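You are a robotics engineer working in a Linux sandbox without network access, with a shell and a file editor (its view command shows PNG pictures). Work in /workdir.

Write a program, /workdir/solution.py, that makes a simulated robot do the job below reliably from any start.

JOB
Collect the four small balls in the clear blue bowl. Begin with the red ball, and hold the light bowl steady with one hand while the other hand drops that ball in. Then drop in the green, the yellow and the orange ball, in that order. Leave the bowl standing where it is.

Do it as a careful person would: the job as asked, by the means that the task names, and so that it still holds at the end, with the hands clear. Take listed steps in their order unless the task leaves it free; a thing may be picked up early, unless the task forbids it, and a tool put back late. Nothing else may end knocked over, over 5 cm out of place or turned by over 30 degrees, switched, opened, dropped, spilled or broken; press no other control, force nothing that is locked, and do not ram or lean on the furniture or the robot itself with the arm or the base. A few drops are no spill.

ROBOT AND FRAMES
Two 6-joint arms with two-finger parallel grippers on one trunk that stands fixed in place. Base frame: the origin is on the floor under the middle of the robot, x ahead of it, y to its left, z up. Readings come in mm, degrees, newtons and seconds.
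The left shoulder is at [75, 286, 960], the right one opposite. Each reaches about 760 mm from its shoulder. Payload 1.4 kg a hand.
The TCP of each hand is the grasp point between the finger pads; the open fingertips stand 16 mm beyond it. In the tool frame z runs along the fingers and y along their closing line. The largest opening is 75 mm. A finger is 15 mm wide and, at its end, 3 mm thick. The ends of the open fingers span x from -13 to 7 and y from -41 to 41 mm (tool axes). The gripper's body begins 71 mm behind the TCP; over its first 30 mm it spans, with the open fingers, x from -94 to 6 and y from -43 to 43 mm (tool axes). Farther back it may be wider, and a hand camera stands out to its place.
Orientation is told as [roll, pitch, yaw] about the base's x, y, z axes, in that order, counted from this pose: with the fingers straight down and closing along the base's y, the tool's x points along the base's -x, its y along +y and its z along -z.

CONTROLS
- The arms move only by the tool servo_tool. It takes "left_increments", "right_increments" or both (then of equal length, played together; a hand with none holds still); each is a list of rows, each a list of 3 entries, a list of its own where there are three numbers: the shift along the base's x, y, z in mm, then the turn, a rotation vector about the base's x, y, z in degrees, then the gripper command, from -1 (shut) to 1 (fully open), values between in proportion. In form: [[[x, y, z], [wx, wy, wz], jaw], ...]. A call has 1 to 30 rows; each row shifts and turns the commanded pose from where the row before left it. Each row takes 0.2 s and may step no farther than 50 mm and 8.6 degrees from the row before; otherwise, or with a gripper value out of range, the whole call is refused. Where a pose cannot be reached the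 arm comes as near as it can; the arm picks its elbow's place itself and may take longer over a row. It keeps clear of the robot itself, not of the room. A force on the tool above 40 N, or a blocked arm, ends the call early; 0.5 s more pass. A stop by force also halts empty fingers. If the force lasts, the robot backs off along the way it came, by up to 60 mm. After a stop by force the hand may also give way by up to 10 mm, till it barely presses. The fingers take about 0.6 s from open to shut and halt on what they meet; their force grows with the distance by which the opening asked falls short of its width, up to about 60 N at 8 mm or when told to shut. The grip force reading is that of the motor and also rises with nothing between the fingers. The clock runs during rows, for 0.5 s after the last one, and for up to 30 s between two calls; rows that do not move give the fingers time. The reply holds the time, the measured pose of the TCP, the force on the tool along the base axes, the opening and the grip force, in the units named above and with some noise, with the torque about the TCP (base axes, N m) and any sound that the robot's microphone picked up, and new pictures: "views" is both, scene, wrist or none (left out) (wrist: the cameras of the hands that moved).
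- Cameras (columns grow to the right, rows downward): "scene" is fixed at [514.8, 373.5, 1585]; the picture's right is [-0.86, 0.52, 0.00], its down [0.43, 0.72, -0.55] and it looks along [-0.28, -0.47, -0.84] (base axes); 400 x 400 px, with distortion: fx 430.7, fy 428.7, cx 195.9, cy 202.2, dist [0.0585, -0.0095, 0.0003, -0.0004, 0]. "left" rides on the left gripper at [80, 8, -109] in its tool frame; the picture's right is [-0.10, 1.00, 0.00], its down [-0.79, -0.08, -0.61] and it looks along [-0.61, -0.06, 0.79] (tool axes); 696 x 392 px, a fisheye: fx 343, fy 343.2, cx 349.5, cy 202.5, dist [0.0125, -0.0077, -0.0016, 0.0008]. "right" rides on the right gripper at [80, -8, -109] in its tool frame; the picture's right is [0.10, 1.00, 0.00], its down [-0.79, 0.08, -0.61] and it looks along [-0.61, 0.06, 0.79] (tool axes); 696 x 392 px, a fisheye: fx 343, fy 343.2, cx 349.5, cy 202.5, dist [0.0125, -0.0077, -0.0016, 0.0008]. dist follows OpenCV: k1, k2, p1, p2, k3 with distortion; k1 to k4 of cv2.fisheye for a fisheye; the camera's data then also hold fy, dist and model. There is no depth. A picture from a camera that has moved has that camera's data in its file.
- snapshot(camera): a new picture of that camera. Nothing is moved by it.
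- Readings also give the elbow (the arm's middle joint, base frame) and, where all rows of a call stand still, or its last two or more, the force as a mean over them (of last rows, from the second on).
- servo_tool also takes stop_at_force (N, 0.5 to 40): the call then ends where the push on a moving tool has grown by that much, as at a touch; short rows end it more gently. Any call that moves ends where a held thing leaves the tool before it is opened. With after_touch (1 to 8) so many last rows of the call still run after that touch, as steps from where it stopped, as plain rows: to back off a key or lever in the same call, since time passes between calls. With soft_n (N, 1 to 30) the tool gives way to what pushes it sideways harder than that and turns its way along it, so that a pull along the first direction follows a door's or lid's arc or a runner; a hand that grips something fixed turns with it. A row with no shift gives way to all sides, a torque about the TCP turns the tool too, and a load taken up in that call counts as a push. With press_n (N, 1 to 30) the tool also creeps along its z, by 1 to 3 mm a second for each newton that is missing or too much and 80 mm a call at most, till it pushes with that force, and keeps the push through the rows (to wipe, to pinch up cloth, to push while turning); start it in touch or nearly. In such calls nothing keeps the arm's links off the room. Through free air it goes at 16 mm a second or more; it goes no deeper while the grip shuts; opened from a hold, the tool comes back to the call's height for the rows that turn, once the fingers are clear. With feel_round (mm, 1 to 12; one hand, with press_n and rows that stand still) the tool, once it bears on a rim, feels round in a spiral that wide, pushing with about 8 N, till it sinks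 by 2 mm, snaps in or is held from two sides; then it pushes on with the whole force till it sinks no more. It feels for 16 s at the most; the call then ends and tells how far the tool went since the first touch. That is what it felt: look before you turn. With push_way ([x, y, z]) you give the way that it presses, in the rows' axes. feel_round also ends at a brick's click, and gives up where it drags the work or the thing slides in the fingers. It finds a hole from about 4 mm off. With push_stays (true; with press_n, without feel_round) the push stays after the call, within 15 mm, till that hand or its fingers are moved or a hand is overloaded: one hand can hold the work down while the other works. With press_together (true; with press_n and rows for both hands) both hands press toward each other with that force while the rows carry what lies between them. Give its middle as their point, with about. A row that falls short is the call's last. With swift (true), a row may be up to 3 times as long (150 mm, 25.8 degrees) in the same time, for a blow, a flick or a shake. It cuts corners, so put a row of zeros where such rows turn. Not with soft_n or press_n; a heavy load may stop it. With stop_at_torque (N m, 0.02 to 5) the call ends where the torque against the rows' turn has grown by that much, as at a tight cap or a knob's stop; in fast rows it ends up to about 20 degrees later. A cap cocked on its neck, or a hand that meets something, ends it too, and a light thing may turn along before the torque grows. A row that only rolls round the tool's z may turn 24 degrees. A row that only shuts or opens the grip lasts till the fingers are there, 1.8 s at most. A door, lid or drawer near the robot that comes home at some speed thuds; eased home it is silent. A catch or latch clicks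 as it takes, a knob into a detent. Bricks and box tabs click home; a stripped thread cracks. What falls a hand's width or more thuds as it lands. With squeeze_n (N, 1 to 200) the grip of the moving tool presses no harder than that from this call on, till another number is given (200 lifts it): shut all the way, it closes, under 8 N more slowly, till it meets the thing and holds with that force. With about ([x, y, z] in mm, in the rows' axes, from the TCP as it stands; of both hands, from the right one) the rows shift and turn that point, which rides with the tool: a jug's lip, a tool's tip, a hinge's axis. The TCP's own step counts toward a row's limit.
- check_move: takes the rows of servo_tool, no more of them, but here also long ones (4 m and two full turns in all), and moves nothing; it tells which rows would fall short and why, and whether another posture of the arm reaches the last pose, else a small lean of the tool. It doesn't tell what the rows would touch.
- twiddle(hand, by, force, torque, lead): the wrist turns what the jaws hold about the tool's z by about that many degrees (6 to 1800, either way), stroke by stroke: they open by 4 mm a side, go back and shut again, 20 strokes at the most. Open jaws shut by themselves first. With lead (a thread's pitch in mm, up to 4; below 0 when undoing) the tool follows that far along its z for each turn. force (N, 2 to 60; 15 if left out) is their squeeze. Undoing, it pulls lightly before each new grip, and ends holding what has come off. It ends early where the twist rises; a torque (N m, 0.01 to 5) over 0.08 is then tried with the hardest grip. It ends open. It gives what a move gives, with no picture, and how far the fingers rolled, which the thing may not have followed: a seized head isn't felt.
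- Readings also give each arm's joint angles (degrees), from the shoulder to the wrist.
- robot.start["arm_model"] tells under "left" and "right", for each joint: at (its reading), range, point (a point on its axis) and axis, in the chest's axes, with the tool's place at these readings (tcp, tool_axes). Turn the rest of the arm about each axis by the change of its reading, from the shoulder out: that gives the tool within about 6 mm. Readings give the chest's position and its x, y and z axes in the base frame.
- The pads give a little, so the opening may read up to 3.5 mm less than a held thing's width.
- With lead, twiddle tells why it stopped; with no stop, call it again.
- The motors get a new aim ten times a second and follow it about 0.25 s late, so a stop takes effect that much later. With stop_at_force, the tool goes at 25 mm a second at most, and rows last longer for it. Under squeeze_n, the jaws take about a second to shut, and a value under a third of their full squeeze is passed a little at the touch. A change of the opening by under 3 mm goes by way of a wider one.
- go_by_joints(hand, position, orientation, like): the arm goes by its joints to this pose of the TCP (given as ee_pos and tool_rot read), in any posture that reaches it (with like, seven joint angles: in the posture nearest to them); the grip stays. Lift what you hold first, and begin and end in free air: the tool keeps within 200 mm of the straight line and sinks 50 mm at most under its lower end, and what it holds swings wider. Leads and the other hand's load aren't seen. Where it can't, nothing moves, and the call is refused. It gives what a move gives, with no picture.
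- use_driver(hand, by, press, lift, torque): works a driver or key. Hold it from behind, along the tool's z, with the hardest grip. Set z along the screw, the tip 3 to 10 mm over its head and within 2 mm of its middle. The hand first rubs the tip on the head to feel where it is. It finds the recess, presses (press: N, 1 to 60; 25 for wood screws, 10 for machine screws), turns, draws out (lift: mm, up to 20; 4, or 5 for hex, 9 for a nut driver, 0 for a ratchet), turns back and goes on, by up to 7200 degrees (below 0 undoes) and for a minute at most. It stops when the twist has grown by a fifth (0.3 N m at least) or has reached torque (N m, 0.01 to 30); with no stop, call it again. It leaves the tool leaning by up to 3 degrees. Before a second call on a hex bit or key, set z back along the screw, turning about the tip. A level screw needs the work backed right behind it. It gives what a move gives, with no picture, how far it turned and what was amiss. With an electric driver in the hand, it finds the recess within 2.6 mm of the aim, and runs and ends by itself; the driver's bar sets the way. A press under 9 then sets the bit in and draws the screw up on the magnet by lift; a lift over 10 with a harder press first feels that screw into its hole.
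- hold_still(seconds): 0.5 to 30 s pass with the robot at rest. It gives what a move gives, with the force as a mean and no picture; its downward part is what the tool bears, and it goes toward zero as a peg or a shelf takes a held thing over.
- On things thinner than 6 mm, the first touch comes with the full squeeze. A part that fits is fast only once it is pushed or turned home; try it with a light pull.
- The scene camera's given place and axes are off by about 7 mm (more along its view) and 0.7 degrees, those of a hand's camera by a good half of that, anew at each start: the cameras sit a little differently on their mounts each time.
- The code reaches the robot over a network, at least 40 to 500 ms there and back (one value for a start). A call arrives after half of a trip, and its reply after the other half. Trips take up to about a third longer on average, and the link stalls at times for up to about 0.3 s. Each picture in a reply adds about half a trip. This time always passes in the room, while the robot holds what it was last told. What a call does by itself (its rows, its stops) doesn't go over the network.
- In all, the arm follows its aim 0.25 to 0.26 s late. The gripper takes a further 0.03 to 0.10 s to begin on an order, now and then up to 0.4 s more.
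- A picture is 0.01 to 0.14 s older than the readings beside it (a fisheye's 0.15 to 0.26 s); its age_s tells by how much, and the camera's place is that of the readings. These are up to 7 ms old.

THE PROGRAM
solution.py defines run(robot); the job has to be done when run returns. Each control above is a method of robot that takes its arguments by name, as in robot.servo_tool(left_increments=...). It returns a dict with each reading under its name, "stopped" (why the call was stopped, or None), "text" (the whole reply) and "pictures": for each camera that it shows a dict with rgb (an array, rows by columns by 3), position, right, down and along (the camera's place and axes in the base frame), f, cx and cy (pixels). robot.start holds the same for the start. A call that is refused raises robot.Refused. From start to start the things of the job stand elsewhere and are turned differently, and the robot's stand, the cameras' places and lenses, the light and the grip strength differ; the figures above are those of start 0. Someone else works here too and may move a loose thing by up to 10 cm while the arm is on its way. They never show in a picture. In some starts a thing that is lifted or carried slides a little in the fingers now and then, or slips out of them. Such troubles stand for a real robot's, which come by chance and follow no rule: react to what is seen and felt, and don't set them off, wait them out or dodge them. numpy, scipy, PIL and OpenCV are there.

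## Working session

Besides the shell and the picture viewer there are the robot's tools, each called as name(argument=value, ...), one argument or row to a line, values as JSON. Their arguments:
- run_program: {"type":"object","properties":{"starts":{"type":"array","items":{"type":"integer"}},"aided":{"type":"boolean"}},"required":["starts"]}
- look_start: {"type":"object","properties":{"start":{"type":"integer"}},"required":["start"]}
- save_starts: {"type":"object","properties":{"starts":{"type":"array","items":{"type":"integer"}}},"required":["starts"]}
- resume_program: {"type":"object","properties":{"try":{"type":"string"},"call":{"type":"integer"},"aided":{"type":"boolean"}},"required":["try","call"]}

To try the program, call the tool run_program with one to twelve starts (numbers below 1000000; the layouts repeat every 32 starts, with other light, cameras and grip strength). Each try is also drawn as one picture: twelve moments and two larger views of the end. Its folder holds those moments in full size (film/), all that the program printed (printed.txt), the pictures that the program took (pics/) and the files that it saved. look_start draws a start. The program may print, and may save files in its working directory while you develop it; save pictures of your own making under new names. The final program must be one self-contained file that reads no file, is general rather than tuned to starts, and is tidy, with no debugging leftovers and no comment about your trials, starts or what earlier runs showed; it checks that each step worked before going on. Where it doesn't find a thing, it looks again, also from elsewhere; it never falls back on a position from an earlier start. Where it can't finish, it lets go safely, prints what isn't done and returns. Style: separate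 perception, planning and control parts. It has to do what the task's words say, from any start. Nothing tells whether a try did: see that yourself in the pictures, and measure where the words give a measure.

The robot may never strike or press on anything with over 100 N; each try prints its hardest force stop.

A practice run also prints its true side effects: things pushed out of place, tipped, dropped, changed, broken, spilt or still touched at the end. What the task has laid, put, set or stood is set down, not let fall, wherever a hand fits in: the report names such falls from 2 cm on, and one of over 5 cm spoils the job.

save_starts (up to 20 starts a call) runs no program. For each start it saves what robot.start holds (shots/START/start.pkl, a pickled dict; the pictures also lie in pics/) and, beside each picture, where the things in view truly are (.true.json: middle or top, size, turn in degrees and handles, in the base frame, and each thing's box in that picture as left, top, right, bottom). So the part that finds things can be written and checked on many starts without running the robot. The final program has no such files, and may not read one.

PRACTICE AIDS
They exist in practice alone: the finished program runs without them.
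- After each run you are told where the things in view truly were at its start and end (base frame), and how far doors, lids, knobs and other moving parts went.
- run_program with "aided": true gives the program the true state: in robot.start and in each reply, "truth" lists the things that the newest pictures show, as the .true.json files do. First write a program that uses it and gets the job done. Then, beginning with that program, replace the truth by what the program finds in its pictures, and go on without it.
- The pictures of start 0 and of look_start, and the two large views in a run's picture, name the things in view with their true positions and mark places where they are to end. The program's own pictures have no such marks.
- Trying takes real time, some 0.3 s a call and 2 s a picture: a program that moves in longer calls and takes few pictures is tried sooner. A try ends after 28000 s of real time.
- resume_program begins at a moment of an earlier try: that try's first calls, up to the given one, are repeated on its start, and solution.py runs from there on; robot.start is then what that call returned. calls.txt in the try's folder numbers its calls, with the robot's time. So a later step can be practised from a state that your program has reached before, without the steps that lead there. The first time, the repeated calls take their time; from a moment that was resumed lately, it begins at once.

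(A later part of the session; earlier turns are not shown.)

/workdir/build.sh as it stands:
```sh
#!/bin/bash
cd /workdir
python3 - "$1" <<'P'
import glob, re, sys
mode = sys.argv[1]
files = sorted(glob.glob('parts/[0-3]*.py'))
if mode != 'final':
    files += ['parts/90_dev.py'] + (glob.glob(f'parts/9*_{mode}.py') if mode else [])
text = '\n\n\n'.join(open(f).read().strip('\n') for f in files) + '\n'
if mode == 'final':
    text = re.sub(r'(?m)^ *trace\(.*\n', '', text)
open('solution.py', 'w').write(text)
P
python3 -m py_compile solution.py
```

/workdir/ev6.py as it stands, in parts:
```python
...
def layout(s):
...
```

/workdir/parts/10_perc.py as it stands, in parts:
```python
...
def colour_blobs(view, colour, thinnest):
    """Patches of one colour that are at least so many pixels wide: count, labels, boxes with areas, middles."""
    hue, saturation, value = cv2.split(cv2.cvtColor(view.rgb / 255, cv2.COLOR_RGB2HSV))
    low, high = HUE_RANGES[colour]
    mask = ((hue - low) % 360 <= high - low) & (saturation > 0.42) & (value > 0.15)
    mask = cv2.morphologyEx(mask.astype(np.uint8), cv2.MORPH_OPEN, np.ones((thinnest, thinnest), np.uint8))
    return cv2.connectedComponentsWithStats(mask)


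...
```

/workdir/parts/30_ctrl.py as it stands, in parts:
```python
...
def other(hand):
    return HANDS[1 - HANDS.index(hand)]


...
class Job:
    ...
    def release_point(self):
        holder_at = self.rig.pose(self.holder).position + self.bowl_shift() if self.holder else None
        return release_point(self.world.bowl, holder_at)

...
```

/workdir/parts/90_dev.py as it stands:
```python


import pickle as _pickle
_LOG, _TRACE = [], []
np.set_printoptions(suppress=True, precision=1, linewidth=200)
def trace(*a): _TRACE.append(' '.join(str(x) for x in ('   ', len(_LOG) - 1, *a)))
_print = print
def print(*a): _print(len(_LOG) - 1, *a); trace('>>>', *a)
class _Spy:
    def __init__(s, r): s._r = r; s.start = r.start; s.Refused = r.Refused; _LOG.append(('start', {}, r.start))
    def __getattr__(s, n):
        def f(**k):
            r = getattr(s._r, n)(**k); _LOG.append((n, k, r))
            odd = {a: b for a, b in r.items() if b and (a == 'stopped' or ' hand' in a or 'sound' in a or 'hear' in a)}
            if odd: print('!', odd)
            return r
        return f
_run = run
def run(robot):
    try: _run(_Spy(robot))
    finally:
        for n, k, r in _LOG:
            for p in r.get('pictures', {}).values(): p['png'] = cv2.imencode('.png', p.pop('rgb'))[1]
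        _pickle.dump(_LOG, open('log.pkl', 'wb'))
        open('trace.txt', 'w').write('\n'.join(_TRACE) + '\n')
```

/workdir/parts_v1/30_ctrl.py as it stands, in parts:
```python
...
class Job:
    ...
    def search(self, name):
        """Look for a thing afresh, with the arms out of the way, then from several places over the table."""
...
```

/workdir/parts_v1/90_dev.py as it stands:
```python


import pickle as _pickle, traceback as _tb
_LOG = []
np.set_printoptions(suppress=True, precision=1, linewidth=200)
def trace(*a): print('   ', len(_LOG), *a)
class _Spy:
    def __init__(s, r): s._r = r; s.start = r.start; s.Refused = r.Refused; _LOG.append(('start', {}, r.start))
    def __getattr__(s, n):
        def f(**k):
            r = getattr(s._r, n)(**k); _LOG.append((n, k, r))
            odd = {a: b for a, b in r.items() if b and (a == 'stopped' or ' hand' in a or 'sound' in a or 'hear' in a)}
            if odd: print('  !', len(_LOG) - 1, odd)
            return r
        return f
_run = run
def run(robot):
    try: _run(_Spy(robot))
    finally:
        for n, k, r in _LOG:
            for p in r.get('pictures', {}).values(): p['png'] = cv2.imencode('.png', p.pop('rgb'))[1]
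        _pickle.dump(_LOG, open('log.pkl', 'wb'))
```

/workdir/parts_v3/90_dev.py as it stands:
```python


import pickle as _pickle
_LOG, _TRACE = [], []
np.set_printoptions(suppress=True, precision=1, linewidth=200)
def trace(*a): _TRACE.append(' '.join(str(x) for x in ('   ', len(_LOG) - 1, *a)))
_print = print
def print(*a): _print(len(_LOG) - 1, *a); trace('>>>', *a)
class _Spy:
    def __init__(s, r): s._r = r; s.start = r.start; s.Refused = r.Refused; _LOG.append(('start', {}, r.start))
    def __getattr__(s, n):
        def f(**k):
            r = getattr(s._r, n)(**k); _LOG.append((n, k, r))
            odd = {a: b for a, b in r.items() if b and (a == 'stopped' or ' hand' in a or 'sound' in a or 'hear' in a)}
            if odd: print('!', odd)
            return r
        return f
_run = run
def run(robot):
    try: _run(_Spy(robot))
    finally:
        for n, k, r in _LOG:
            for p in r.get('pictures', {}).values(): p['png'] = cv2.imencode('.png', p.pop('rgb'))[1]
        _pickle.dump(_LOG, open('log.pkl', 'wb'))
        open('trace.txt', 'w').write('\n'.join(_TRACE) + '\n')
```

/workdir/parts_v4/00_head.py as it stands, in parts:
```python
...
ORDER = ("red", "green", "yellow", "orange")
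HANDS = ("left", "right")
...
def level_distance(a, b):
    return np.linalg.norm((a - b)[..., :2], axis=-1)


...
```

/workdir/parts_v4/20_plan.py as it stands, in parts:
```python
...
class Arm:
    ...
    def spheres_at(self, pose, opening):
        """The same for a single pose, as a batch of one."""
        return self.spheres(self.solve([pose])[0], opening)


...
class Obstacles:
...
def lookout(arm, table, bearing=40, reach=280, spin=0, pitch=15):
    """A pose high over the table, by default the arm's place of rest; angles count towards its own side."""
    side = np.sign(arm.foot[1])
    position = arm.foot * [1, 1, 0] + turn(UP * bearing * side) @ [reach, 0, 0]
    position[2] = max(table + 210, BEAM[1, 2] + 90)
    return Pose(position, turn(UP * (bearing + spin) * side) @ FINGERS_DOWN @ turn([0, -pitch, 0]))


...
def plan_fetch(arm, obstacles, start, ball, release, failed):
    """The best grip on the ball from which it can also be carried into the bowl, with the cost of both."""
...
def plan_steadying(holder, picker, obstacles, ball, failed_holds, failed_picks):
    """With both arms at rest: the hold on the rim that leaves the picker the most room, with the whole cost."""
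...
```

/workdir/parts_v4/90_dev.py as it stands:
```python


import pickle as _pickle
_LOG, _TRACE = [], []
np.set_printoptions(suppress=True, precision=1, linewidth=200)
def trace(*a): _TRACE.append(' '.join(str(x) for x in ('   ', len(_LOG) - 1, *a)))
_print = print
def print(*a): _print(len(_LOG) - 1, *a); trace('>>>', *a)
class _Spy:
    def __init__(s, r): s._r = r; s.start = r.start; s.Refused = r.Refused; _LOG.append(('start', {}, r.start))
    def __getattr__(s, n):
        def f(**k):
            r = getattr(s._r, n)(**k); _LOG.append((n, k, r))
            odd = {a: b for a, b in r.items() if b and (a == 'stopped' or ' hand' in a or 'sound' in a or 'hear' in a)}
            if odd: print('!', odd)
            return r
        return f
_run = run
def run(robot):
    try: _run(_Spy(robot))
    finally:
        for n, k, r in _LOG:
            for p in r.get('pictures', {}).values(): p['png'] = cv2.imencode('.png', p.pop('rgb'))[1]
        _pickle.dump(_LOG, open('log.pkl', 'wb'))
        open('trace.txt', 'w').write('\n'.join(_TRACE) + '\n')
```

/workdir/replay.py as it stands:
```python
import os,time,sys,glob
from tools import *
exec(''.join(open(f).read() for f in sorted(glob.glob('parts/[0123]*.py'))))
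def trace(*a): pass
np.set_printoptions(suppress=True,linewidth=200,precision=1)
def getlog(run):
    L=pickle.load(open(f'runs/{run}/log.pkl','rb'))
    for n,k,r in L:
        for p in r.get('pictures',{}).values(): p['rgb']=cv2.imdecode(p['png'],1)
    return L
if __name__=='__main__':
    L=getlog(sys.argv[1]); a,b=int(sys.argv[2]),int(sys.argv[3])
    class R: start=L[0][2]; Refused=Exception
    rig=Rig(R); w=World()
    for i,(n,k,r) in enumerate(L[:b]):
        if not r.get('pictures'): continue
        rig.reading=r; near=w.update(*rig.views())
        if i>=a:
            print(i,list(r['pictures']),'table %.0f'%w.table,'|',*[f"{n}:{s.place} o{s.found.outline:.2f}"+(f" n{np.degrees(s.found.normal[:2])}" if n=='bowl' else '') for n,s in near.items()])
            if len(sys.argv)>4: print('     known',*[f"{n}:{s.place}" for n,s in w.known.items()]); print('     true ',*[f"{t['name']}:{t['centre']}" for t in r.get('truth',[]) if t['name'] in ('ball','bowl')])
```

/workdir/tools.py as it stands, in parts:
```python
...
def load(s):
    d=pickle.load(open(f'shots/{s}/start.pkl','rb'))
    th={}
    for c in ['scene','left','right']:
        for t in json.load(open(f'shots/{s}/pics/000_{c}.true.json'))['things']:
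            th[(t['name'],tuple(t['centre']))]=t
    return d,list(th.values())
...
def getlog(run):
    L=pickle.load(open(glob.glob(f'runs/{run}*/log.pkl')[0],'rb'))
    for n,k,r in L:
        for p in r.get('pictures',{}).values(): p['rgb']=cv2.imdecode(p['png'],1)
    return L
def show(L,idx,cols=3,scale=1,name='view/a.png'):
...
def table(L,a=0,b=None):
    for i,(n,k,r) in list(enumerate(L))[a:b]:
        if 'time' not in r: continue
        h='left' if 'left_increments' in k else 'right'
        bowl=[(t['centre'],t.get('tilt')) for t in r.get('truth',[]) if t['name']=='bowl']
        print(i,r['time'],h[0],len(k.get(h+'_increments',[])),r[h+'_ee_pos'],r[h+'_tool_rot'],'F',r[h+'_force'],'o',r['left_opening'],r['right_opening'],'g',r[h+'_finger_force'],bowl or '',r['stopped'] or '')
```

```bash
cd /workdir && python3 - <<'E'
import pickle,numpy as np
np.set_printoptions(suppress=True,precision=1)
res=pickle.load(open('ev19.pkl','rb'))
f=lambda x: x and f'{x[0]} o{x[1]:.2f} r{x[2]:.0f} e{x[3]:.0f}'
print('only one finds')
for r in res:
    if not(r[4] and r[5]): print(r[:4],f(r[4]),'|',f(r[5]))
both=[r for r in res if r[4] and r[5]]
print('differ >2mm')
d=[r for r in both if np.linalg.norm(r[4][0]-r[5][0])>2 and r[4][2]<260]
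for r in d[:50]: print(r[:4],f(r[4]),'|',f(r[5]))
print(len(d))
for k in (4,5):
    o=np.array([r[k][1] for r in both if r[k][2]<175 and r[3]=='green']); print(len(o),np.percentile(o,[0,1,5,25,50])*100)
E
```

```text
only one finds
('005_start12', 45, 'scene', 'yellow') [457.  -18.9 878.4] o0.69 r862 e6 | None
('005_start2', 2, 'right', 'red') [ 412.1 -161.8  761. ] o0.61 r433 e19 | None
('005_start3', 17, 'right', 'red') [471.7 -58.8 777. ] o0.43 r150 e14 | None
('014_start22', 59, 'left', 'green') None | [395.5   4.7 787. ] o0.97 r143 e2
('014_start22', 110, 'left', 'orange') [394.7  13.  787. ] o0.75 r140 e3 | None
('014_start26', 85, 'left', 'orange') [335.2 -65.2 786.9] o0.65 r143 e4 | None
('014_start7', 30, 'right', 'green') [-110.4  820.   695.1] o0.69 r840 e379 | None
('016_start10', 8, 'left', 'yellow') None | [ 395.3 -258.   757.3] o0.64 r318 e35
('016_start15', 34, 'right', 'red') [494.3 -36.9 779.5] o0.56 r152 e13 | None
('016_start16', 44, 'left', 'orange') [499.7 167.8 751.2] o0.56 r208 e5 | None
('016_start38', 83, 'right', 'orange') None | [491.  121.8 764.9] o0.62 r316 e22
('018_start10', 46, 'right', 'orange') [465.  341.3 740.1] o0.61 r388 e25 | None
('018_start15', 32, 'right', 'red') [506.2 -34.2 781.8] o0.50 r150 e14 | None
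('018_start16', 48, 'left', 'orange') [500.8 167.2 750.5] o0.53 r209 e5 | None
('018_start7', 96, 'left', 'yellow') [233.2 186.8 733.4] o0.53 r201 e25 | None
('020_start10', 66, 'right', 'green') None | [440.5  81.7 748.7] o0.92 r151 e9
('020_start10', 66, 'right', 'orange') None | [409.6 217.6 757.1] o0.50 r252 e114
differ >2mm
('005_start8', 47, 'left', 'yellow') [431.6  62.4 753.4] o0.44 r156 e13 | [431.9  66.2 756.6] o0.42 r151 e9
('006_start14', 49, 'right', 'green') [381.3   0.2 752.8] o0.44 r180 e7 | [380.5  -1.1 754.8] o0.54 r177 e5
('008_start500008', 48, 'right', 'green') [412.1  75.2 761.3] o0.56 r172 e14875 | [411.2  73.9 763.2] o0.53 r170 e14876
('014_start27', 59, 'left', 'green') [421.5  -4.2 770.1] o0.47 r167 e16 | [412.2  -0.6 783.8] o0.88 r150 e8
('016_start39', 89, 'left', 'green') [228.6 217.4 750.9] o0.47 r183 e8 | [227.6 217.2 753.1] o0.58 r180 e7
('018_start10', 48, 'right', 'green') [443.1  85.6 747.7] o0.61 r154 e12 | [440.2  82.3 749. ] o0.89 r149 e8
('018_start10', 50, 'right', 'green') [442.1  83.7 748.1] o0.67 r150 e11 | [440.7  81.9 748.8] o0.83 r147 e9
('018_start10', 50, 'right', 'orange') [408.1 211.1 761. ] o0.46 r240 e121 | [389.7 149.1 773. ] o0.46 r174 e82
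8
243 [ 44.4  51.4  59.7  85.4 100. ]
244 [ 51.4  57.5  63.9  94.1 100. ]
```

```bash
cd /workdir && python3 - <<'E'
import pickle,numpy as np
np.set_printoptions(suppress=True,precision=1)
res=pickle.load(open('ev19.pkl','rb'))
both=[r for r in res if r[4] and r[5]]
for c in ('red','green','yellow','orange'):
    s=[r for r in both if r[4][2]<175 and r[3]==c and r[4][0][2]<762]
    d=np.array([r[5][1]-r[4][1] for r in s])
    print(c,len(s),'outline',np.percentile([r[4][1] for r in s],[0,2,10,50])*100,'change',np.sort(d)[[0,1,2,-3,-2,-1]]*100)
    print('   ',[(r[0],r[1],round(r[4][1],2)) for r in sorted(s,key=lambda r:r[4][1])[:5]])
E
```

```text
red 241 outline [ 47.2  62.5  69.4 100. ] change [-1.4 -1.4  0.   5.6  5.6  8.3]
    [('018_start6', 56, np.float64(0.47)), ('005_start11', 26, np.float64(0.61)), ('005_start11', 27, np.float64(0.61)), ('014_start22', 59, np.float64(0.61)), ('005_start12', 46, np.float64(0.62))]
green 214 outline [ 51.4  59.7  68.5 100. ] change [-2.8 -1.4 -1.4 27.8 27.8 29.2]
    [('016_start16', 89, np.float64(0.51)), ('016_start38', 57, np.float64(0.51)), ('008_start500008', 48, np.float64(0.56)), ('005_start3', 53, np.float64(0.58)), ('008_start10307', 48, np.float64(0.6))]
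yellow 230 outline [ 44.4  59.1  69.4 100. ] change [-2.8  0.   0.   2.8  5.6 15.3]
    [('005_start8', 47, np.float64(0.44)), ('014_start7', 91, np.float64(0.53)), ('014_start7', 90, np.float64(0.57)), ('014_start7', 140, np.float64(0.57)), ('014_start7', 92, np.float64(0.58))]
orange 166 outline [ 58.3  62.5  91.7 100. ] change [ 0.   0.   0.   0.   4.2 11.1]
    [('014_start31', 42, np.float64(0.58)), ('005_start9', 25, np.float64(0.6)), ('014_start31', 39, np.float64(0.6)), ('005_start3', 8, np.float64(0.62)), ('005_start3', 9, np.float64(0.62))]
```

```bash
cd /workdir && sed -i 's/(saturation > 0.42) & (value > 0.15)/(saturation > 0.42) \& (value > 0.07)/' parts/10_perc.py && grep -n 'value > ' parts/10_perc.py && cat > ev20.py <<'E'
# after a random move of one thing by 30..100 mm: is there a plan?
import os
os.environ['OMP_NUM_THREADS']='1'; os.environ['OPENBLAS_NUM_THREADS']='1'
exec(open('ev6.py').read().split('def job')[0])
def job(a):
    s,seed=a; arms,bowl,B=layout(s); rng=np.random.default_rng(seed*100+s); out=[]
    for name in ('bowl',)+ORDER:
        for _ in range(50):
            ang=rng.uniform(0,2*np.pi); d=rng.uniform(50,100); sh=d*np.array([np.cos(ang),np.sin(ang),0])
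            b=bowl+sh*(name=='bowl'); BB={c:B[c]+sh*(name==c) for c in ORDER}
            if all(level_distance(b,x)>85 for x in BB.values()) and all(level_distance(BB[x],BB[y])>35 for x in ORDER for y in ORDER if x<y): break
        fails=[]
        for i,c in enumerate(ORDER):
            if name not in ('bowl',c): continue
            ok=False
            for h in sorted(HANDS,key=lambda h:level_distance(arms[h].foot,BB[c])):
                o=other(h); ob=Obstacles(b,[BB[x] for x in ORDER[i+1:]],arms[o].spheres_at(lookout(arms[o],740),75))
                ok=plan_steadying(arms[o],arms[h],ob,BB[c],[],[]) if c=='red' else plan_fetch(arms[h],ob,lookout(arms[h],740),BB[c],release_point(b),[])
                if ok: break
            if not ok: fails.append(f"{c} {BB[c][:2].round()} bowl {b[:2].round()} reach ball {[round(level_distance(arms[h].foot,BB[c])) for h in HANDS]} bowl {[round(level_distance(arms[h].foot,b)) for h in HANDS]}")
        out.append((s,name,fails))
    return out
if __name__=='__main__':
    n=bad=0
    with Pool(2) as P:
        for o in P.imap(job,[(s,k) for k in range(int(sys.argv[1])) for s in range(32)]):
            for s,name,f in o:
                n+=1
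                if f: bad+=1; print(s,name,f,flush=True)
    print(n,bad)
E
time timeout 560 python3 ev20.py 2
```

```text
91:    mask = ((hue - low) % 360 <= high - low) & (saturation > 0.42) & (value > 0.07)
7 bowl ['red [392.  85.] bowl [164. 135.] reach ball [396, 508] bowl [195, 447]', 'green [ 83. 499.] bowl [164. 135.] reach ball [200, 799] bowl [195, 447]', 'yellow [320.  94.] bowl [164. 135.] reach ball [332, 472] bowl [195, 447]', 'orange [247. 398.] bowl [164. 135.] reach ball [211, 723] bowl [195, 447]']
7 bowl ['red [392.  85.] bowl [187. 143.] reach ball [396, 508] bowl [202, 460]', 'green [ 83. 499.] bowl [187. 143.] reach ball [200, 799] bowl [202, 460]', 'yellow [320.  94.] bowl [187. 143.] reach ball [332, 472] bowl [202, 460]', 'orange [247. 398.] bowl [187. 143.] reach ball [211, 723] bowl [202, 460]']
10 bowl ['orange [455. 322.] bowl [ 583. -100.] reach ball [396, 737] bowl [658, 560]']
320 3
real	3m20.194s
user	6m34.493s
sys	0m1.732s
```

```bash
cd /workdir && ./build.sh move && tail -2 solution.py
```

```text
    trace('MOVE', name, d, round(np.degrees(a)))
Job.locate = _locate2
```

run_program(
  starts=[15,6,7,10,11,16,29,42],
  aided=true,
)

```text
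start 15: the program ran to its end; ended at 248 s after 116 calls; force stops 0; side effects: none; picture: runs/021_start15/film.png
truly, at the start (base frame, mm): ball middle [488.0, -235.0, 753.0], turned 21.0 degrees; bowl middle [507.0, -15.0, 778.0], turned 40.0 degrees; ball middle [554.0, 158.0, 753.0], turned 90.0 degrees; ball middle [514.0, -293.0, 753.0], turned -43.0 degrees; ball middle [380.0, 179.0, 753.0], turned -69.0 degrees
truly, at the end (base frame, mm): ball middle [507.0, 8.0, 757.0], turned -61.0 degrees; bowl middle [507.0, -18.0, 778.0], turned 41.0 degrees; ball middle [532.0, -23.0, 757.0], turned 47.0 degrees; ball middle [481.0, -20.0, 757.0], turned 157.0 degrees; ball middle [507.0, -18.0, 762.0], turned -61.0 degrees
6 Trying again: the bowl is not where it was.
56 Aiming again: the bowl is not where it was.
68 Trying again: the yellow ball does not show under the hand.
83 Aiming again: the bowl is not where it was.
106 Aiming again: the bowl is not where it was.
116 All four balls are in the bowl.

start 6: the program ran to its end; ended at 266 s after 124 calls; force stops 0; side effects: none; picture: runs/021_start6/film.png
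truly, at the start (base frame, mm): ball middle [588.0, -178.0, 753.0], turned -21.0 degrees; bowl middle [378.0, -33.0, 778.0], turned -29.0 degrees; ball middle [416.0, 194.0, 753.0], turned 147.0 degrees; ball middle [617.0, -283.0, 753.0], turned 107.0 degrees; ball middle [476.0, 110.0, 753.0], turned 82.0 degrees
truly, at the end (base frame, mm): ball middle [384.0, -56.0, 757.0], turned 38.0 degrees; bowl middle [375.0, -35.0, 778.0], turned -31.0 degrees; ball middle [378.0, -9.0, 757.0], turned -92.0 degrees; ball middle [349.0, -32.0, 757.0], turned -15.0 degrees; ball middle [394.0, -31.0, 757.0], turned 104.0 degrees
truly, parts that move: laptop enter key slides from 0 (shut) to 2 (open) mm: -0 at the start, -0 to -0 on the way, -0 at the end; laptop power button slides from 0 (shut) to 1 (open) mm: -0 at the start, -0 to -0 on the way, -0 at the end
6 Trying again: the bowl is not where it was.
47 Trying again: the green ball is not where it was.
63 Aiming again: the bowl is not where it was.
75 Trying again: the yellow ball is not where it was.
90 Aiming again: the bowl is not where it was.
114 Aiming again: the bowl is not where it was.
124 All four balls are in the bowl.

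start 7: the program ran to its end; ended at 246 s after 129 calls; force stops 0; side effects: none; picture: runs/021_start7/film.png
truly, at the start (base frame, mm): ball middle [392.0, 85.0, 753.0], turned -55.0 degrees; bowl middle [231.0, 202.0, 778.0], turned 100.0 degrees; ball middle [83.0, 499.0, 753.0], turned 84.0 degrees; ball middle [320.0, 94.0, 753.0], turned 135.0 degrees; ball middle [247.0, 398.0, 753.0], turned -48.0 degrees
truly, at the end (base frame, mm): ball middle [236.0, 174.0, 758.0], turned 33.0 degrees; bowl middle [230.0, 200.0, 778.0], turned 101.0 degrees; ball middle [225.0, 225.0, 757.0], turned 87.0 degrees; ball middle [204.0, 197.0, 757.0], turned 113.0 degrees; ball middle [230.0, 200.0, 761.0], turned 77.0 degrees; plastic table sheet middle [548.0, 477.0, 741.0], its own corners [[33.0, 686.0, 740.0], [768.0, -53.0, 740.0], [1084.0, 265.0, 740.0], [473.0, 878.0, 740.0]], 100% lying open
4 Trying again: neither hand can hold the bowl while the other fetches the red ball.
43 Trying again: the green ball is not where it was.
58 Aiming again: the bowl is not where it was.
88 Trying again: no hand can get at the orange ball.
101 Aiming again: the left hand cannot get into the bowl.
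101 Aiming again: the left hand cannot get into the bowl.
101 Trying again: the left hand cannot get into the bowl.
129 All four balls are in the bowl.

start 10: the program ran to its end; ended at 230 s after 119 calls; force stops 0; side effects: none; picture: runs/021_start10/film.png
truly, at the start (base frame, mm): ball middle [494.0, -319.0, 753.0], turned 135.0 degrees; bowl middle [514.0, -68.0, 778.0], turned 165.0 degrees; ball middle [433.0, 82.0, 753.0], turned 22.0 degrees; ball middle [394.0, -223.0, 753.0], turned 4.0 degrees; ball middle [455.0, 322.0, 753.0], turned -152.0 degrees
truly, at the end (base frame, mm): ball middle [526.0, -46.0, 757.0], turned 177.0 degrees; bowl middle [516.0, -70.0, 778.0], turned 168.0 degrees; ball middle [505.0, -78.0, 757.0], turned 71.0 degrees; ball middle [530.0, -90.0, 757.0], turned -151.0 degrees; ball middle [525.0, -69.0, 771.0], turned 174.0 degrees
6 Trying again: the bowl is not where it was.
56 Aiming again: the bowl is not where it was.
67 Trying again: the yellow ball does not show under the hand.
82 Aiming again: the bowl is not where it was.
94 Trying again: the orange ball is not where it was.
109 Aiming again: the bowl is not where it was.
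119 All four balls are in the bowl.

start 11: the program ran to its end; ended at 303 s after 133 calls; force stops 0; side effects: none; picture: runs/021_start11/film.png
truly, at the start (base frame, mm): ball middle [456.0, -274.0, 753.0], turned 29.0 degrees; bowl middle [342.0, 32.0, 778.0], turned 79.0 degrees; ball middle [472.0, 4.0, 753.0], turned -31.0 degrees; ball middle [370.0, -190.0, 753.0], turned -126.0 degrees; ball middle [503.0, 185.0, 753.0], turned 120.0 degrees
truly, at the end (base frame, mm): ball middle [338.0, 52.0, 757.0], turned 147.0 degrees; bowl middle [333.0, 51.0, 778.0], turned 77.0 degrees; ball middle [328.0, 76.0, 758.0], turned 150.0 degrees; ball middle [311.0, 51.0, 757.0], turned 27.0 degrees; ball middle [340.0, 26.0, 758.0], turned -23.0 degrees; ball tray middle [625.0, -535.0, 753.0], turned -90.0 degrees
6 Trying again: the bowl is not where it was.
47 Trying again: the green ball does not show under the hand.
63 Aiming again: the bowl does not show under the hand.
79 Trying again: the yellow ball is not where it was.
94 Aiming again: the bowl is not where it was.
107 Trying again: the orange ball is not where it was.
122 Aiming again: the bowl is not where it was.
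133 All four balls are in the bowl.

start 16: the program ran to its end; ended at 238 s after 123 calls; force stops 0; side effects: none; picture: runs/021_start16/film.png
truly, at the start (base frame, mm): ball middle [567.0, -117.0, 753.0], turned -27.0 degrees; bowl middle [469.0, 61.0, 778.0], turned 164.0 degrees; ball middle [439.0, 239.0, 753.0], turned 76.0 degrees; ball middle [576.0, -273.0, 753.0], turned 84.0 degrees; ball middle [500.0, 172.0, 753.0], turned 99.0 degrees
truly, at the end (base frame, mm): ball middle [488.0, 40.0, 757.0], turned -137.0 degrees; bowl middle [469.0, 58.0, 778.0], turned 165.0 degrees; ball middle [461.0, 82.0, 757.0], turned 28.0 degrees; ball middle [453.0, 38.0, 757.0], turned 40.0 degrees; ball middle [469.0, 58.0, 763.0], turned 50.0 degrees; ball tray middle [675.0, -485.0, 753.0], turned -90.0 degrees
6 Trying again: the bowl is not where it was.
45 Trying again: the green ball is not where it was.
60 Aiming again: the bowl is not where it was.
72 Trying again: the yellow ball does not show under the hand.
98 Trying again: the orange ball is not where it was.
113 Aiming again: the bowl is not where it was.
123 All four balls are in the bowl.

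start 29: the program ran to its end; ended at 255 s after 126 calls; force stops 0; side effects: none; picture: runs/021_start29/film.png
truly, at the start (base frame, mm): ball middle [554.0, -215.0, 753.0], turned -56.0 degrees; bowl middle [451.0, 79.0, 778.0], turned -42.0 degrees; ball middle [529.0, 281.0, 753.0], turned -113.0 degrees; ball middle [517.0, -293.0, 753.0], turned -83.0 degrees; ball middle [561.0, 353.0, 753.0], turned 21.0 degrees
truly, at the end (base frame, mm): ball middle [451.0, 99.0, 757.0], turned -62.0 degrees; bowl middle [451.0, 80.0, 778.0], turned -41.0 degrees; ball middle [432.0, 68.0, 757.0], turned -100.0 degrees; ball middle [460.0, 63.0, 757.0], turned 57.0 degrees; ball middle [448.0, 80.0, 774.0], turned -47.0 degrees
6 Trying again: the bowl is not where it was.
57 Aiming again: the bowl does not show under the hand.
73 Trying again: the yellow ball is not where it was.
88 Aiming again: the bowl is not where it was.
112 Aiming again: the bowl does not show under the hand.
126 All four balls are in the bowl.

start 42: the program ran to its end; ended at 274 s after 123 calls; force stops 0; side effects: none; picture: runs/021_start42/film.png
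truly, at the start (base frame, mm): ball middle [494.0, -319.0, 753.0], turned 135.0 degrees; bowl middle [514.0, -68.0, 778.0], turned 165.0 degrees; ball middle [433.0, 82.0, 753.0], turned 22.0 degrees; ball middle [394.0, -223.0, 753.0], turned 4.0 degrees; ball middle [455.0, 322.0, 753.0], turned -152.0 degrees
truly, at the end (base frame, mm): ball middle [495.0, -54.0, 757.0], turned -97.0 degrees; bowl middle [515.0, -71.0, 778.0], turned 164.0 degrees; ball middle [525.0, -95.0, 757.0], turned 72.0 degrees; ball middle [533.0, -54.0, 757.0], turned -92.0 degrees; ball middle [509.0, -75.0, 764.0], turned 131.0 degrees
6 Trying again: the bowl is not where it was.
47 Trying again: the green ball does not show under the hand.
62 Aiming again: the bowl does not show under the hand.
86 Aiming again: the bowl is not where it was.
98 Trying again: the orange ball does not show under the hand.
113 Aiming again: the bowl is not where it was.
123 All four balls are in the bowl.
```

```bash
cd /workdir && python3 - <<'E'
from tools import *
L=getlog('021_start11')
last=None
for i,(n,k,r) in enumerate(L):
    b=[t['centre'] for t in r.get('truth',[]) if t['name']=='bowl']
    if b and b[0]!=last: print(i,b[0]); last=b[0]
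E
grep -v ' rest ' runs/021_start11/trace.txt | head -60;  grep -v ' rest ' runs/021_start7/trace.txt | sed -n '/^ *88 /,/^ *11[0-9] /p'
```

```text
0 [342.0, 32.0, 778.0]
20 [341.0, 31.0, 779.0]
33 [340.0, 31.0, 779.0]
39 [340.0, 30.0, 779.0]
43 [340.0, 30.0, 778.0]
127 [340.0, 31.0, 778.0]
129 [333.0, 51.0, 778.0]
    4 MOVE bowl 100 49
    4 MOVE red 30 240
    4 {'left': 54}
    6 jump bowl 40 [-66.4 -65.3   3.9] 94
    6 >>> Trying again: the bowl is not where it was.
    8 {'left': 61}
    10 jump bowl 40 [ 1.1 -3.5  2. ] 72
    10 left bowl 0.75 [10.2  1.8 85. ]
    13 jump bowl 20 [-0.3  0.6  1.3] 79
    13 left bowl 0.37 [ 8.4 -4.  56.4]
    15 jump bowl 20 [-1.   0.5  0.6] 86
    15 left bowl 0 [ 4.4  0.4 30.2]
    17 jump bowl 12 [-0.8  0.5 -0.6] 90
    17 left bowl settle [5.8 0.9 9. ]
    19 jump bowl 12 [-0.4  0.   0.3] 91
    19 left bowl settle [1.4 0.3 2.7]
    21 jump bowl 12 [-0.7 -0.4  0.7] 92
    21 {'right': 71}
    23 jump red 40 [6.3 9.6 1.7] 78
    23 right red 0.45 [ -7.6  11.6 109.5]
    26 jump red 20 [-2.6  1.1 -1.6] 79
    26 right red 0.13 [ 5.   1.3 52.4]
    28 jump red 20 [-2.2  0.5 -0.9] 83
    28 right red 0 [ 5.1  0.5 15.2]
    30 jump red 12 [-1.6  0.4  0.4] 85
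    30 right red settle [-0.   0.4 -1.3]
    34 jump bowl 40 [-5.7 30.  12.6] 105
    34 right bowl 0.55 [-15.9 -15.8  87.9]
    36 jump bowl 20 [-2.  -0.8 -1.5] 105
    36 right bowl 0 [ 3.2 -1.7 41.5]
    38 right drop [-0.6 -0.  -1.3] [-1.8 -2.1 -0.7]
    41 MOVE green 100 193
    45 {'right': 110}
    47 >>> Trying again: the green ball does not show under the hand.
    49 {'left': 59, 'right': 66}
    52 jump green 40 [ -1.3 -29.3  -0.1] 68
    52 left green 0.45 [-39.4  -7.3 107.5]
    55 jump green 20 [-2.9  0.2  0.4] 69
    55 left green 0.13 [-26.7   0.5  42.4]
    57 jump green 20 [-1.3  1.1 -0.8] 71
    57 left green 0 [-12.6   6.2  14.7]
    59 jump green 12 [-1.1  0.6  0.4] 72
    59 left green settle [-0.9  0.5 -1.6]
    61 MOVE bowl 100 347
    63 >>> Aiming again: the bowl does not show under the hand.
    69 jump bowl 40 [ -6.9 -15.2  -3.8] 93
    69 left bowl 0.55 [  4.6 -11.8  81.7]
    71 jump bowl 20 [-1.2  0.2 -0.1] 97
    71 left bowl 0 [11.2 -1.2 42.6]
    73 left drop [-1.8  0.8 -1.4] [-1.7  1.8  0.1]
    76 MOVE yellow 60 360
    76 {'left': 90, 'right': 40}
    79 jump yellow 40 [-54.2  10.8  -4.5] 82
    79 >>> Trying again: the yellow ball is not where it was.
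    81 {'left': 72, 'right': 36}
    83 jump yellow 40 [-0.3  5.3 -1.3] 97
    83 right yellow 0.45 [ -4.7   5.9 105.5]
    86 jump yellow 20 [-2.8  0.4 -2.5] 103
    86 right yellow 0.13 [ 5.3  3.9 59.9]
    88 jump yellow 20 [-2.9 -0.5 -1. ] 106
    88 >>> Trying again: no hand can get at the orange ball.
    90 {'left': 35}
    92 jump orange 40 [ -1.6 -14.5   4.3] 110
    92 left orange 0.45 [-27.3 -14.2 107.3]
    95 jump orange 20 [ 1.6  3.7 -2.2] 118
    95 left orange 0.13 [-23.2   1.5  47.3]
    97 jump orange 20 [ 0.8  3.3 -0.4] 118
    97 left orange 0 [-7.3  3.3 12. ]
    99 jump orange 12 [ 0.2  1.1 -0. ] 118
    99 left orange settle [-3.2  1.4 -1.2]
    101 MOVE bowl 100 113
    101 >>> Aiming again: the left hand cannot get into the bowl.
    101 >>> Aiming again: the left hand cannot get into the bowl.
    101 >>> Trying again: the left hand cannot get into the bowl.
    108 {'left': 34}
    110 jump orange 40 [-0.1  0.1  2.5] 112
```

```bash
cd /workdir && grep -v ' rest ' runs/021_start11/trace.txt | sed -n '/^ *12[0-9] /,$p'; python3 replay.py 021_start11 120 133 k | cut -c1-250; python3 - <<'E'
from tools import *
L=getlog('021_start11')
table(L,120,134)
for i in range(124,131):
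    k=L[i][1]; key=next(a for a in k if a.endswith('_increments'))
    print(i,np.sum([r[0] for r in k[key]],0).round(), np.sum([r[1] for r in k[key]],0).round(), [t['centre'] for t in L[i][2]['truth'] if t['name']=='ball'])
show(L,[i for i in range(122,133) if L[i][2].get('pictures')],cols=2)
E
```

```text
    120 MOVE bowl 60 351
    122 jump bowl 40 [-64.5  -4.6  -5.6] 69
    122 >>> Aiming again: the bowl is not where it was.
    124 jump bowl 40 [-2.  -1.9 -3.9] 90
    124 left bowl 0.55 [14.4 -4.3 78.4]
    126 jump bowl 20 [-1.   1.   1.1] 99
    126 left bowl 0 [10.6 -1.2 43.9]
    128 left drop [ -5.    6.9 -10.6] [-1.   2.8 -0.4]
    133 >>> All four balls are in the bowl.
122 ['scene', 'left'] table 744 | bowl:[340.6  22.8 815. ] o0.71 n[-0.6  3.1] green:[338.5  40.  757. ] o0.53 yellow:[340.6  26.  781. ] o0.96
     known bowl:[340.6  22.8 815. ] red:[345.5  24.5 757.5] green:[336.6  60.6 757.6] yellow:[340.6  26.  781. ] orange:[502.2 181.6 755. ]
     true  ball:[346.0, 18.0, 757.0] bowl:[340.0, 30.0, 778.0] ball:[337.0, 49.0, 757.0] ball:[340.0, 33.0, 778.0] ball:[406.0, 40.0, 869.0]
124 ['scene', 'left'] table 744 | bowl:[338.6  20.9 816.6] o0.82 n[-1.1  3.4] green:[336.6  37.3 758. ] o0.82 yellow:[338.6  24.  782.3] o0.88
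     known bowl:[338.6  20.9 816.6] red:[345.1  20.3 757.5] green:[336.6  37.3 758. ] yellow:[338.6  24.  782.3] orange:[502.2 181.6 755. ]
     true  ball:[346.0, 18.0, 757.0] bowl:[340.0, 30.0, 778.0] ball:[337.0, 49.0, 757.0] ball:[340.0, 33.0, 778.0] ball:[344.0, 34.0, 867.0]
126 ['left'] table 744 | bowl:[337.6  21.9 817.7] o0.77 n[-1.2  2.5] green:[335.9  38.  758.1] o0.85 yellow:[337.7  24.8 782. ] o0.86
     known bowl:[337.6  21.9 817.7] red:[345.1  20.3 757.5] green:[335.9  38.  758.1] yellow:[337.7  24.8 782. ] orange:[502.2 181.6 755. ]
     true  ball:[346.0, 18.0, 757.0] bowl:[340.0, 30.0, 778.0] ball:[337.0, 49.0, 757.0] ball:[340.0, 33.0, 778.0] ball:[341.0, 31.0, 833.0]
128 ['left'] table 744 | bowl:[336.6  24.7 817.2] o0.70 n[-1.2  2. ] green:[331.1  48.4 759.1] o0.89 yellow:[335.   32.8 779.7] o0.89
     known bowl:[336.6  24.7 817.2] red:[345.1  20.3 757.5] green:[331.1  48.4 759.1] yellow:[335.   32.8 779.7] orange:[502.2 181.6 755. ]
     true  ball:[344.0, 29.0, 757.0] bowl:[340.0, 31.0, 778.0] ball:[333.0, 58.0, 759.0] ball:[337.0, 42.0, 780.0] ball:[345.0, 26.0, 799.0]
132 ['scene', 'left'] table 744 | bowl:[332.4  42.  816.3] o0.72 n[-1.   3.6] red:[338.4  40.3 758.4] o0.90 green:[329.3  65.  758.7] o1.00 yellow:[311.   40.6 758.5] o1.00 orange:[340.4  14.5 760.2] o0.82
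     known bowl:[332.4  42.  816.3] red:[338.4  40.3 758.4] green:[329.3  65.  758.7] yellow:[311.   40.6 758.5] orange:[340.4  14.5 760.2]
     true  ball:[338.0, 52.0, 757.0] bowl:[333.0, 51.0, 778.0] ball:[328.0, 76.0, 758.0] ball:[311.0, 51.0, 757.0] ball:[340.0, 26.0, 758.0]
120 274.7 l 9 [494.4, 179.5, 866.8] [2.1, -0.8, 90.1] F [1.1, 0.7, -2.1] o 24.8 74.9 g 22.1 [([340.0, 30.0, 778.0], 0)] 
121 279.8 l 21 [401.7, 36.8, 873.7] [-1.1, -6.4, -44.5] F [0.7, -0.8, -1.3] o 24.8 74.9 g 22.0 [([340.0, 30.0, 778.0], 0)] 
122 280.7 l 1 [401.7, 36.7, 873.8] [-1.1, -6.4, -44.5] F [0.8, 0.7, -1.2] o 24.8 74.9 g 22.2 [([340.0, 30.0, 778.0], 0)] 
123 283.8 l 7 [340.0, 31.1, 871.4] [-0.3, -8.3, -75.2] F [5.6, -4.5, -0.5] o 24.8 74.9 g 21.8 [([340.0, 30.0, 778.0], 0)] 
124 284.7 l 1 [340.1, 31.2, 871.3] [-0.3, -8.3, -75.2] F [4.4, -3.5, -0.1] o 24.8 74.9 g 22.1 [([340.0, 30.0, 778.0], 0)] 
125 287.1 l 5 [337.1, 27.9, 837.9] [0.8, -12.0, -75.5] F [2.3, -2.0, 0.6] o 24.8 74.9 g 22.0 [([340.0, 30.0, 778.0], 0)] 
126 288.1 l 1 [337.0, 27.9, 837.9] [0.8, -12.0, -75.5] F [2.3, -0.8, 0.8] o 24.8 74.9 g 22.0 [([340.0, 30.0, 778.0], 0)] 
127 290.5 l 6 [340.7, 23.0, 803.4] [1.3, -12.9, -75.7] F [0.4, 0.4, 3.0] o 24.8 74.9 g 22.4 [([340.0, 31.0, 778.0], 0)] 
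128 291.4 l 1 [340.7, 23.0, 803.4] [1.3, -12.9, -75.7] F [0.5, 0.3, 2.6] o 24.8 74.9 g 21.8 [([340.0, 31.0, 778.0], 0)] 
129 293.3 l 3 [332.7, 31.9, 787.4] [0.2, -10.2, -74.9] F [0.7, 0.2, 0.6] o 24.8 74.9 g 22.2 [([333.0, 51.0, 778.0], 0)] 
130 294.9 l 3 [330.4, 34.7, 785.5] [-0.3, -9.4, -74.8] F [-1.4, 1.3, 0.6] o 36.3 74.9 g 0.1 [([333.0, 51.0, 778.0], 0)] 
131 297.0 l 7 [332.6, 33.7, 870.2] [-0.2, -9.2, -74.9] F [-0.1, 0.1, -2.3] o 36.3 74.9 g 0.1 [([333.0, 51.0, 778.0], 0)] 
132 298.0 l 1 [332.6, 33.6, 870.3] [-0.2, -9.2, -74.9] F [-0.5, 1.0, -1.8] o 36.3 74.9 g 0.1 [([333.0, 51.0, 778.0], 0)] 
133 303.0 l 18 [279.8, 477.3, 959.5] [0.5, -16.0, 39.6] F [2.2, 0.5, 0.9] o 75.0 74.9 g 0.0 [([333.0, 51.0, 778.0], 0)] 
124 [0. 0. 0.] [0. 0. 0.] [[346.0, 18.0, 757.0], [337.0, 49.0, 757.0], [340.0, 33.0, 778.0], [344.0, 34.0, 867.0]]
125 [ -3.  -3. -38.] [-3. -1.  0.] [[346.0, 18.0, 757.0], [337.0, 49.0, 757.0], [340.0, 33.0, 778.0], [341.0, 31.0, 833.0]]
126 [0. 0. 0.] [0. 0. 0.] [[346.0, 18.0, 757.0], [337.0, 49.0, 757.0], [340.0, 33.0, 778.0], [341.0, 31.0, 833.0]]
127 [ -1.   2. -45.] [1. 1. 0.] [[344.0, 29.0, 757.0], [333.0, 58.0, 759.0], [338.0, 42.0, 779.0], [345.0, 26.0, 800.0]]
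128 [0. 0. 0.] [0. 0. 0.] [[344.0, 29.0, 757.0], [333.0, 58.0, 759.0], [337.0, 42.0, 780.0], [345.0, 26.0, 799.0]]
129 [ -5.   7. -11.] [2. 1. 0.] [[329.0, 56.0, 757.0], [320.0, 80.0, 769.0], [323.0, 57.0, 783.0], [337.0, 35.0, 783.0]]
130 [0. 0. 0.] [0. 0. 0.] [[338.0, 52.0, 757.0], [328.0, 76.0, 758.0], [311.0, 51.0, 757.0], [340.0, 26.0, 758.0]]
```

View /workdir/view/a.png

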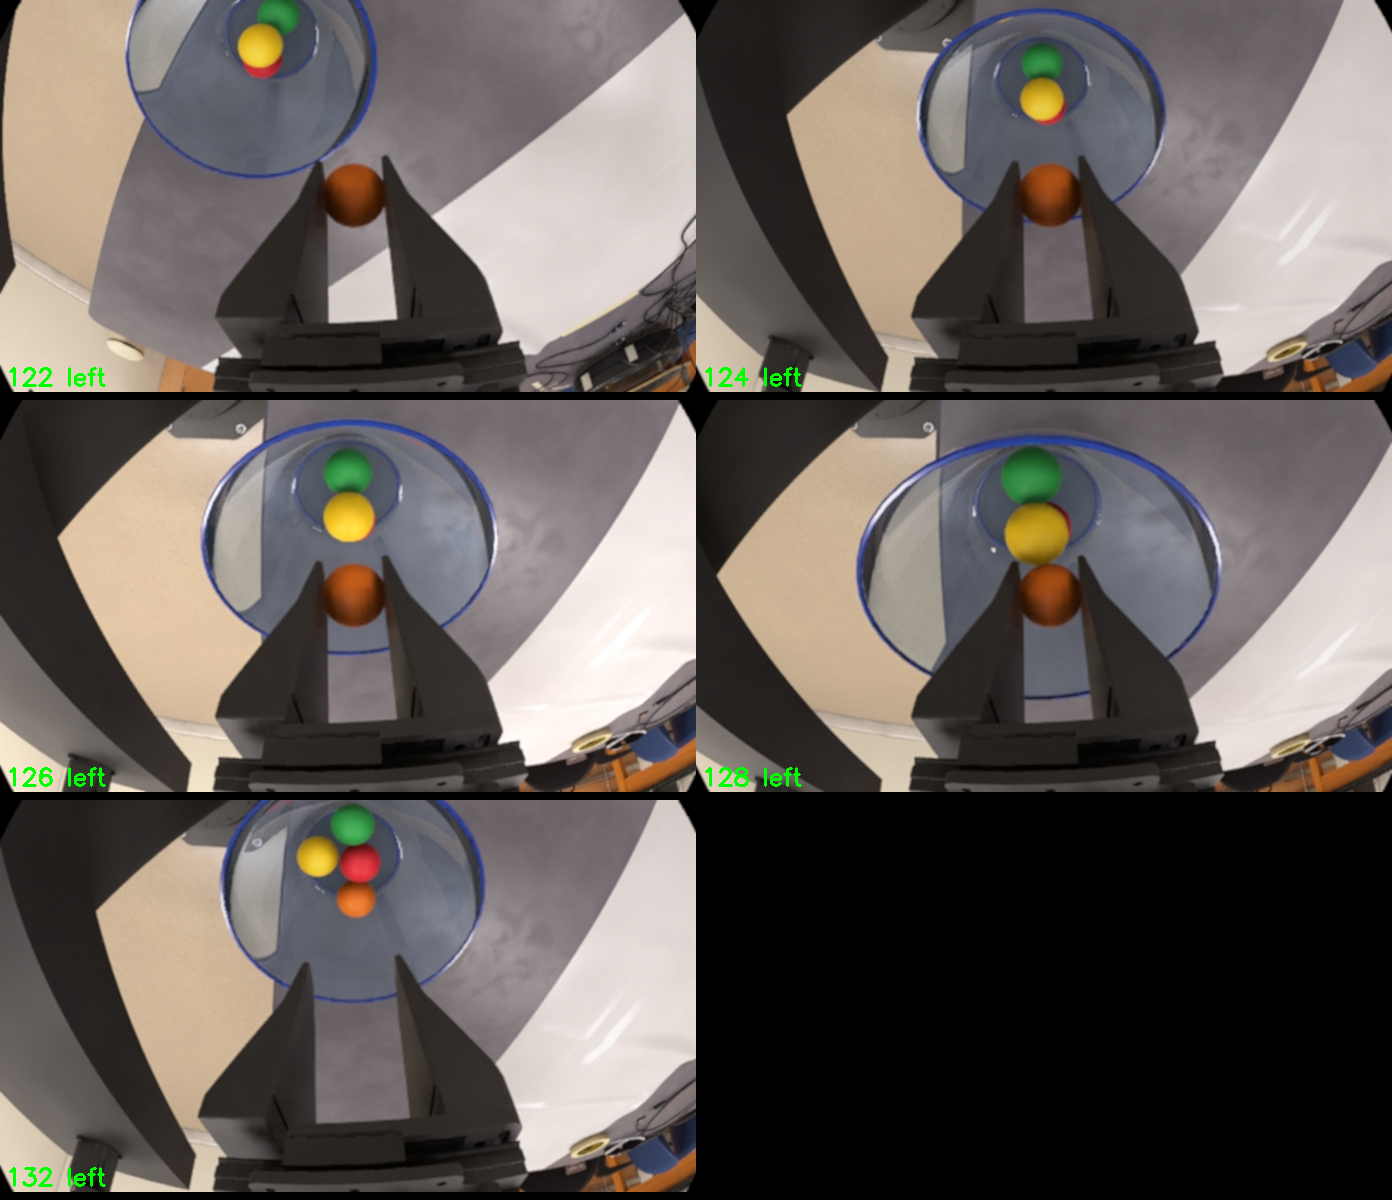

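```bash
cd /workdir && python3 - <<'E'
import glob,re,numpy as np
np.set_printoptions(suppress=True,precision=1)
rows=[]
for f in sorted(glob.glob('runs/01[4-9]*/trace.txt')+glob.glob('runs/02*/trace.txt')):
    for l in open(f):
        m=re.search(r'(\d+) (left|right) drop \[([^\]]*)\]',l)
        if m: rows.append((f.split('/')[1],m[1],np.array(m[3].split(),float)))
a=np.array([r[2] for r in rows]); print(len(a))
print('level',np.percentile(np.hypot(a[:,0],a[:,1]),[50,90,97,100]),'z',np.percentile(a[:,2],[0,3,10,50,90,97,100]))
for r in rows:
    if np.linalg.norm(r[2])>7: print(r)
E
```

```text
146
level [1.7 3.7 4.5 8.5] z [-16.6 -12.7  -8.8  -0.9   1.9   2.4   4.8]
('014_start19', '59', array([-1.1,  2. , -9.9]))
('014_start27', '84', array([ -2.7,  -2.9, -12.8]))
('014_start31', '84', array([-2. , -1.9, -7.8]))
('016_start15', '34', array([ -3.6,  -4.4, -16.4]))
('016_start29', '33', array([ -0.1,  -0.5, -12.4]))
('016_start29', '91', array([ -3.4,  -3.9, -16.3]))
('016_start38', '32', array([-3.5, -2. , -6.8]))
('016_start38', '89', array([-2.6, -2.7, -8.6]))
('016_start7', '90', array([  0.2,  -3.6, -10.8]))
('018_start6', '77', array([-2.8, -2.8, -7.6]))
('019_start11', '94', array([ -1.8,  -2.7, -10. ]))
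('019_start29', '50', array([ -3.6,  -2.2, -12.3]))
('019_start29', '185', array([ -3.9,   0.4, -10.7]))
('020_start10', '106', array([-0.6, -1.3, -7.5]))
('020_start10', '182', array([ -2.1,   2.9, -15.4]))
('021_start11', '100', array([-1.6, -3.1, -8.9]))
('021_start11', '128', array([ -5. ,   6.9, -10.6]))
('021_start16', '91', array([ -3.3,  -3.2, -16.6]))
('021_start29', '36', array([ -2.4,  -1.4, -11.2]))
('021_start29', '94', array([ 0.5, -3.6, -7.7]))
('021_start6', '69', array([-0.6,  0.8, -7. ]))
('021_start6', '96', array([-2.8, -4.3, -9.3]))
('021_start7', '34', array([ 2. ,  0.5, -7.4]))
```

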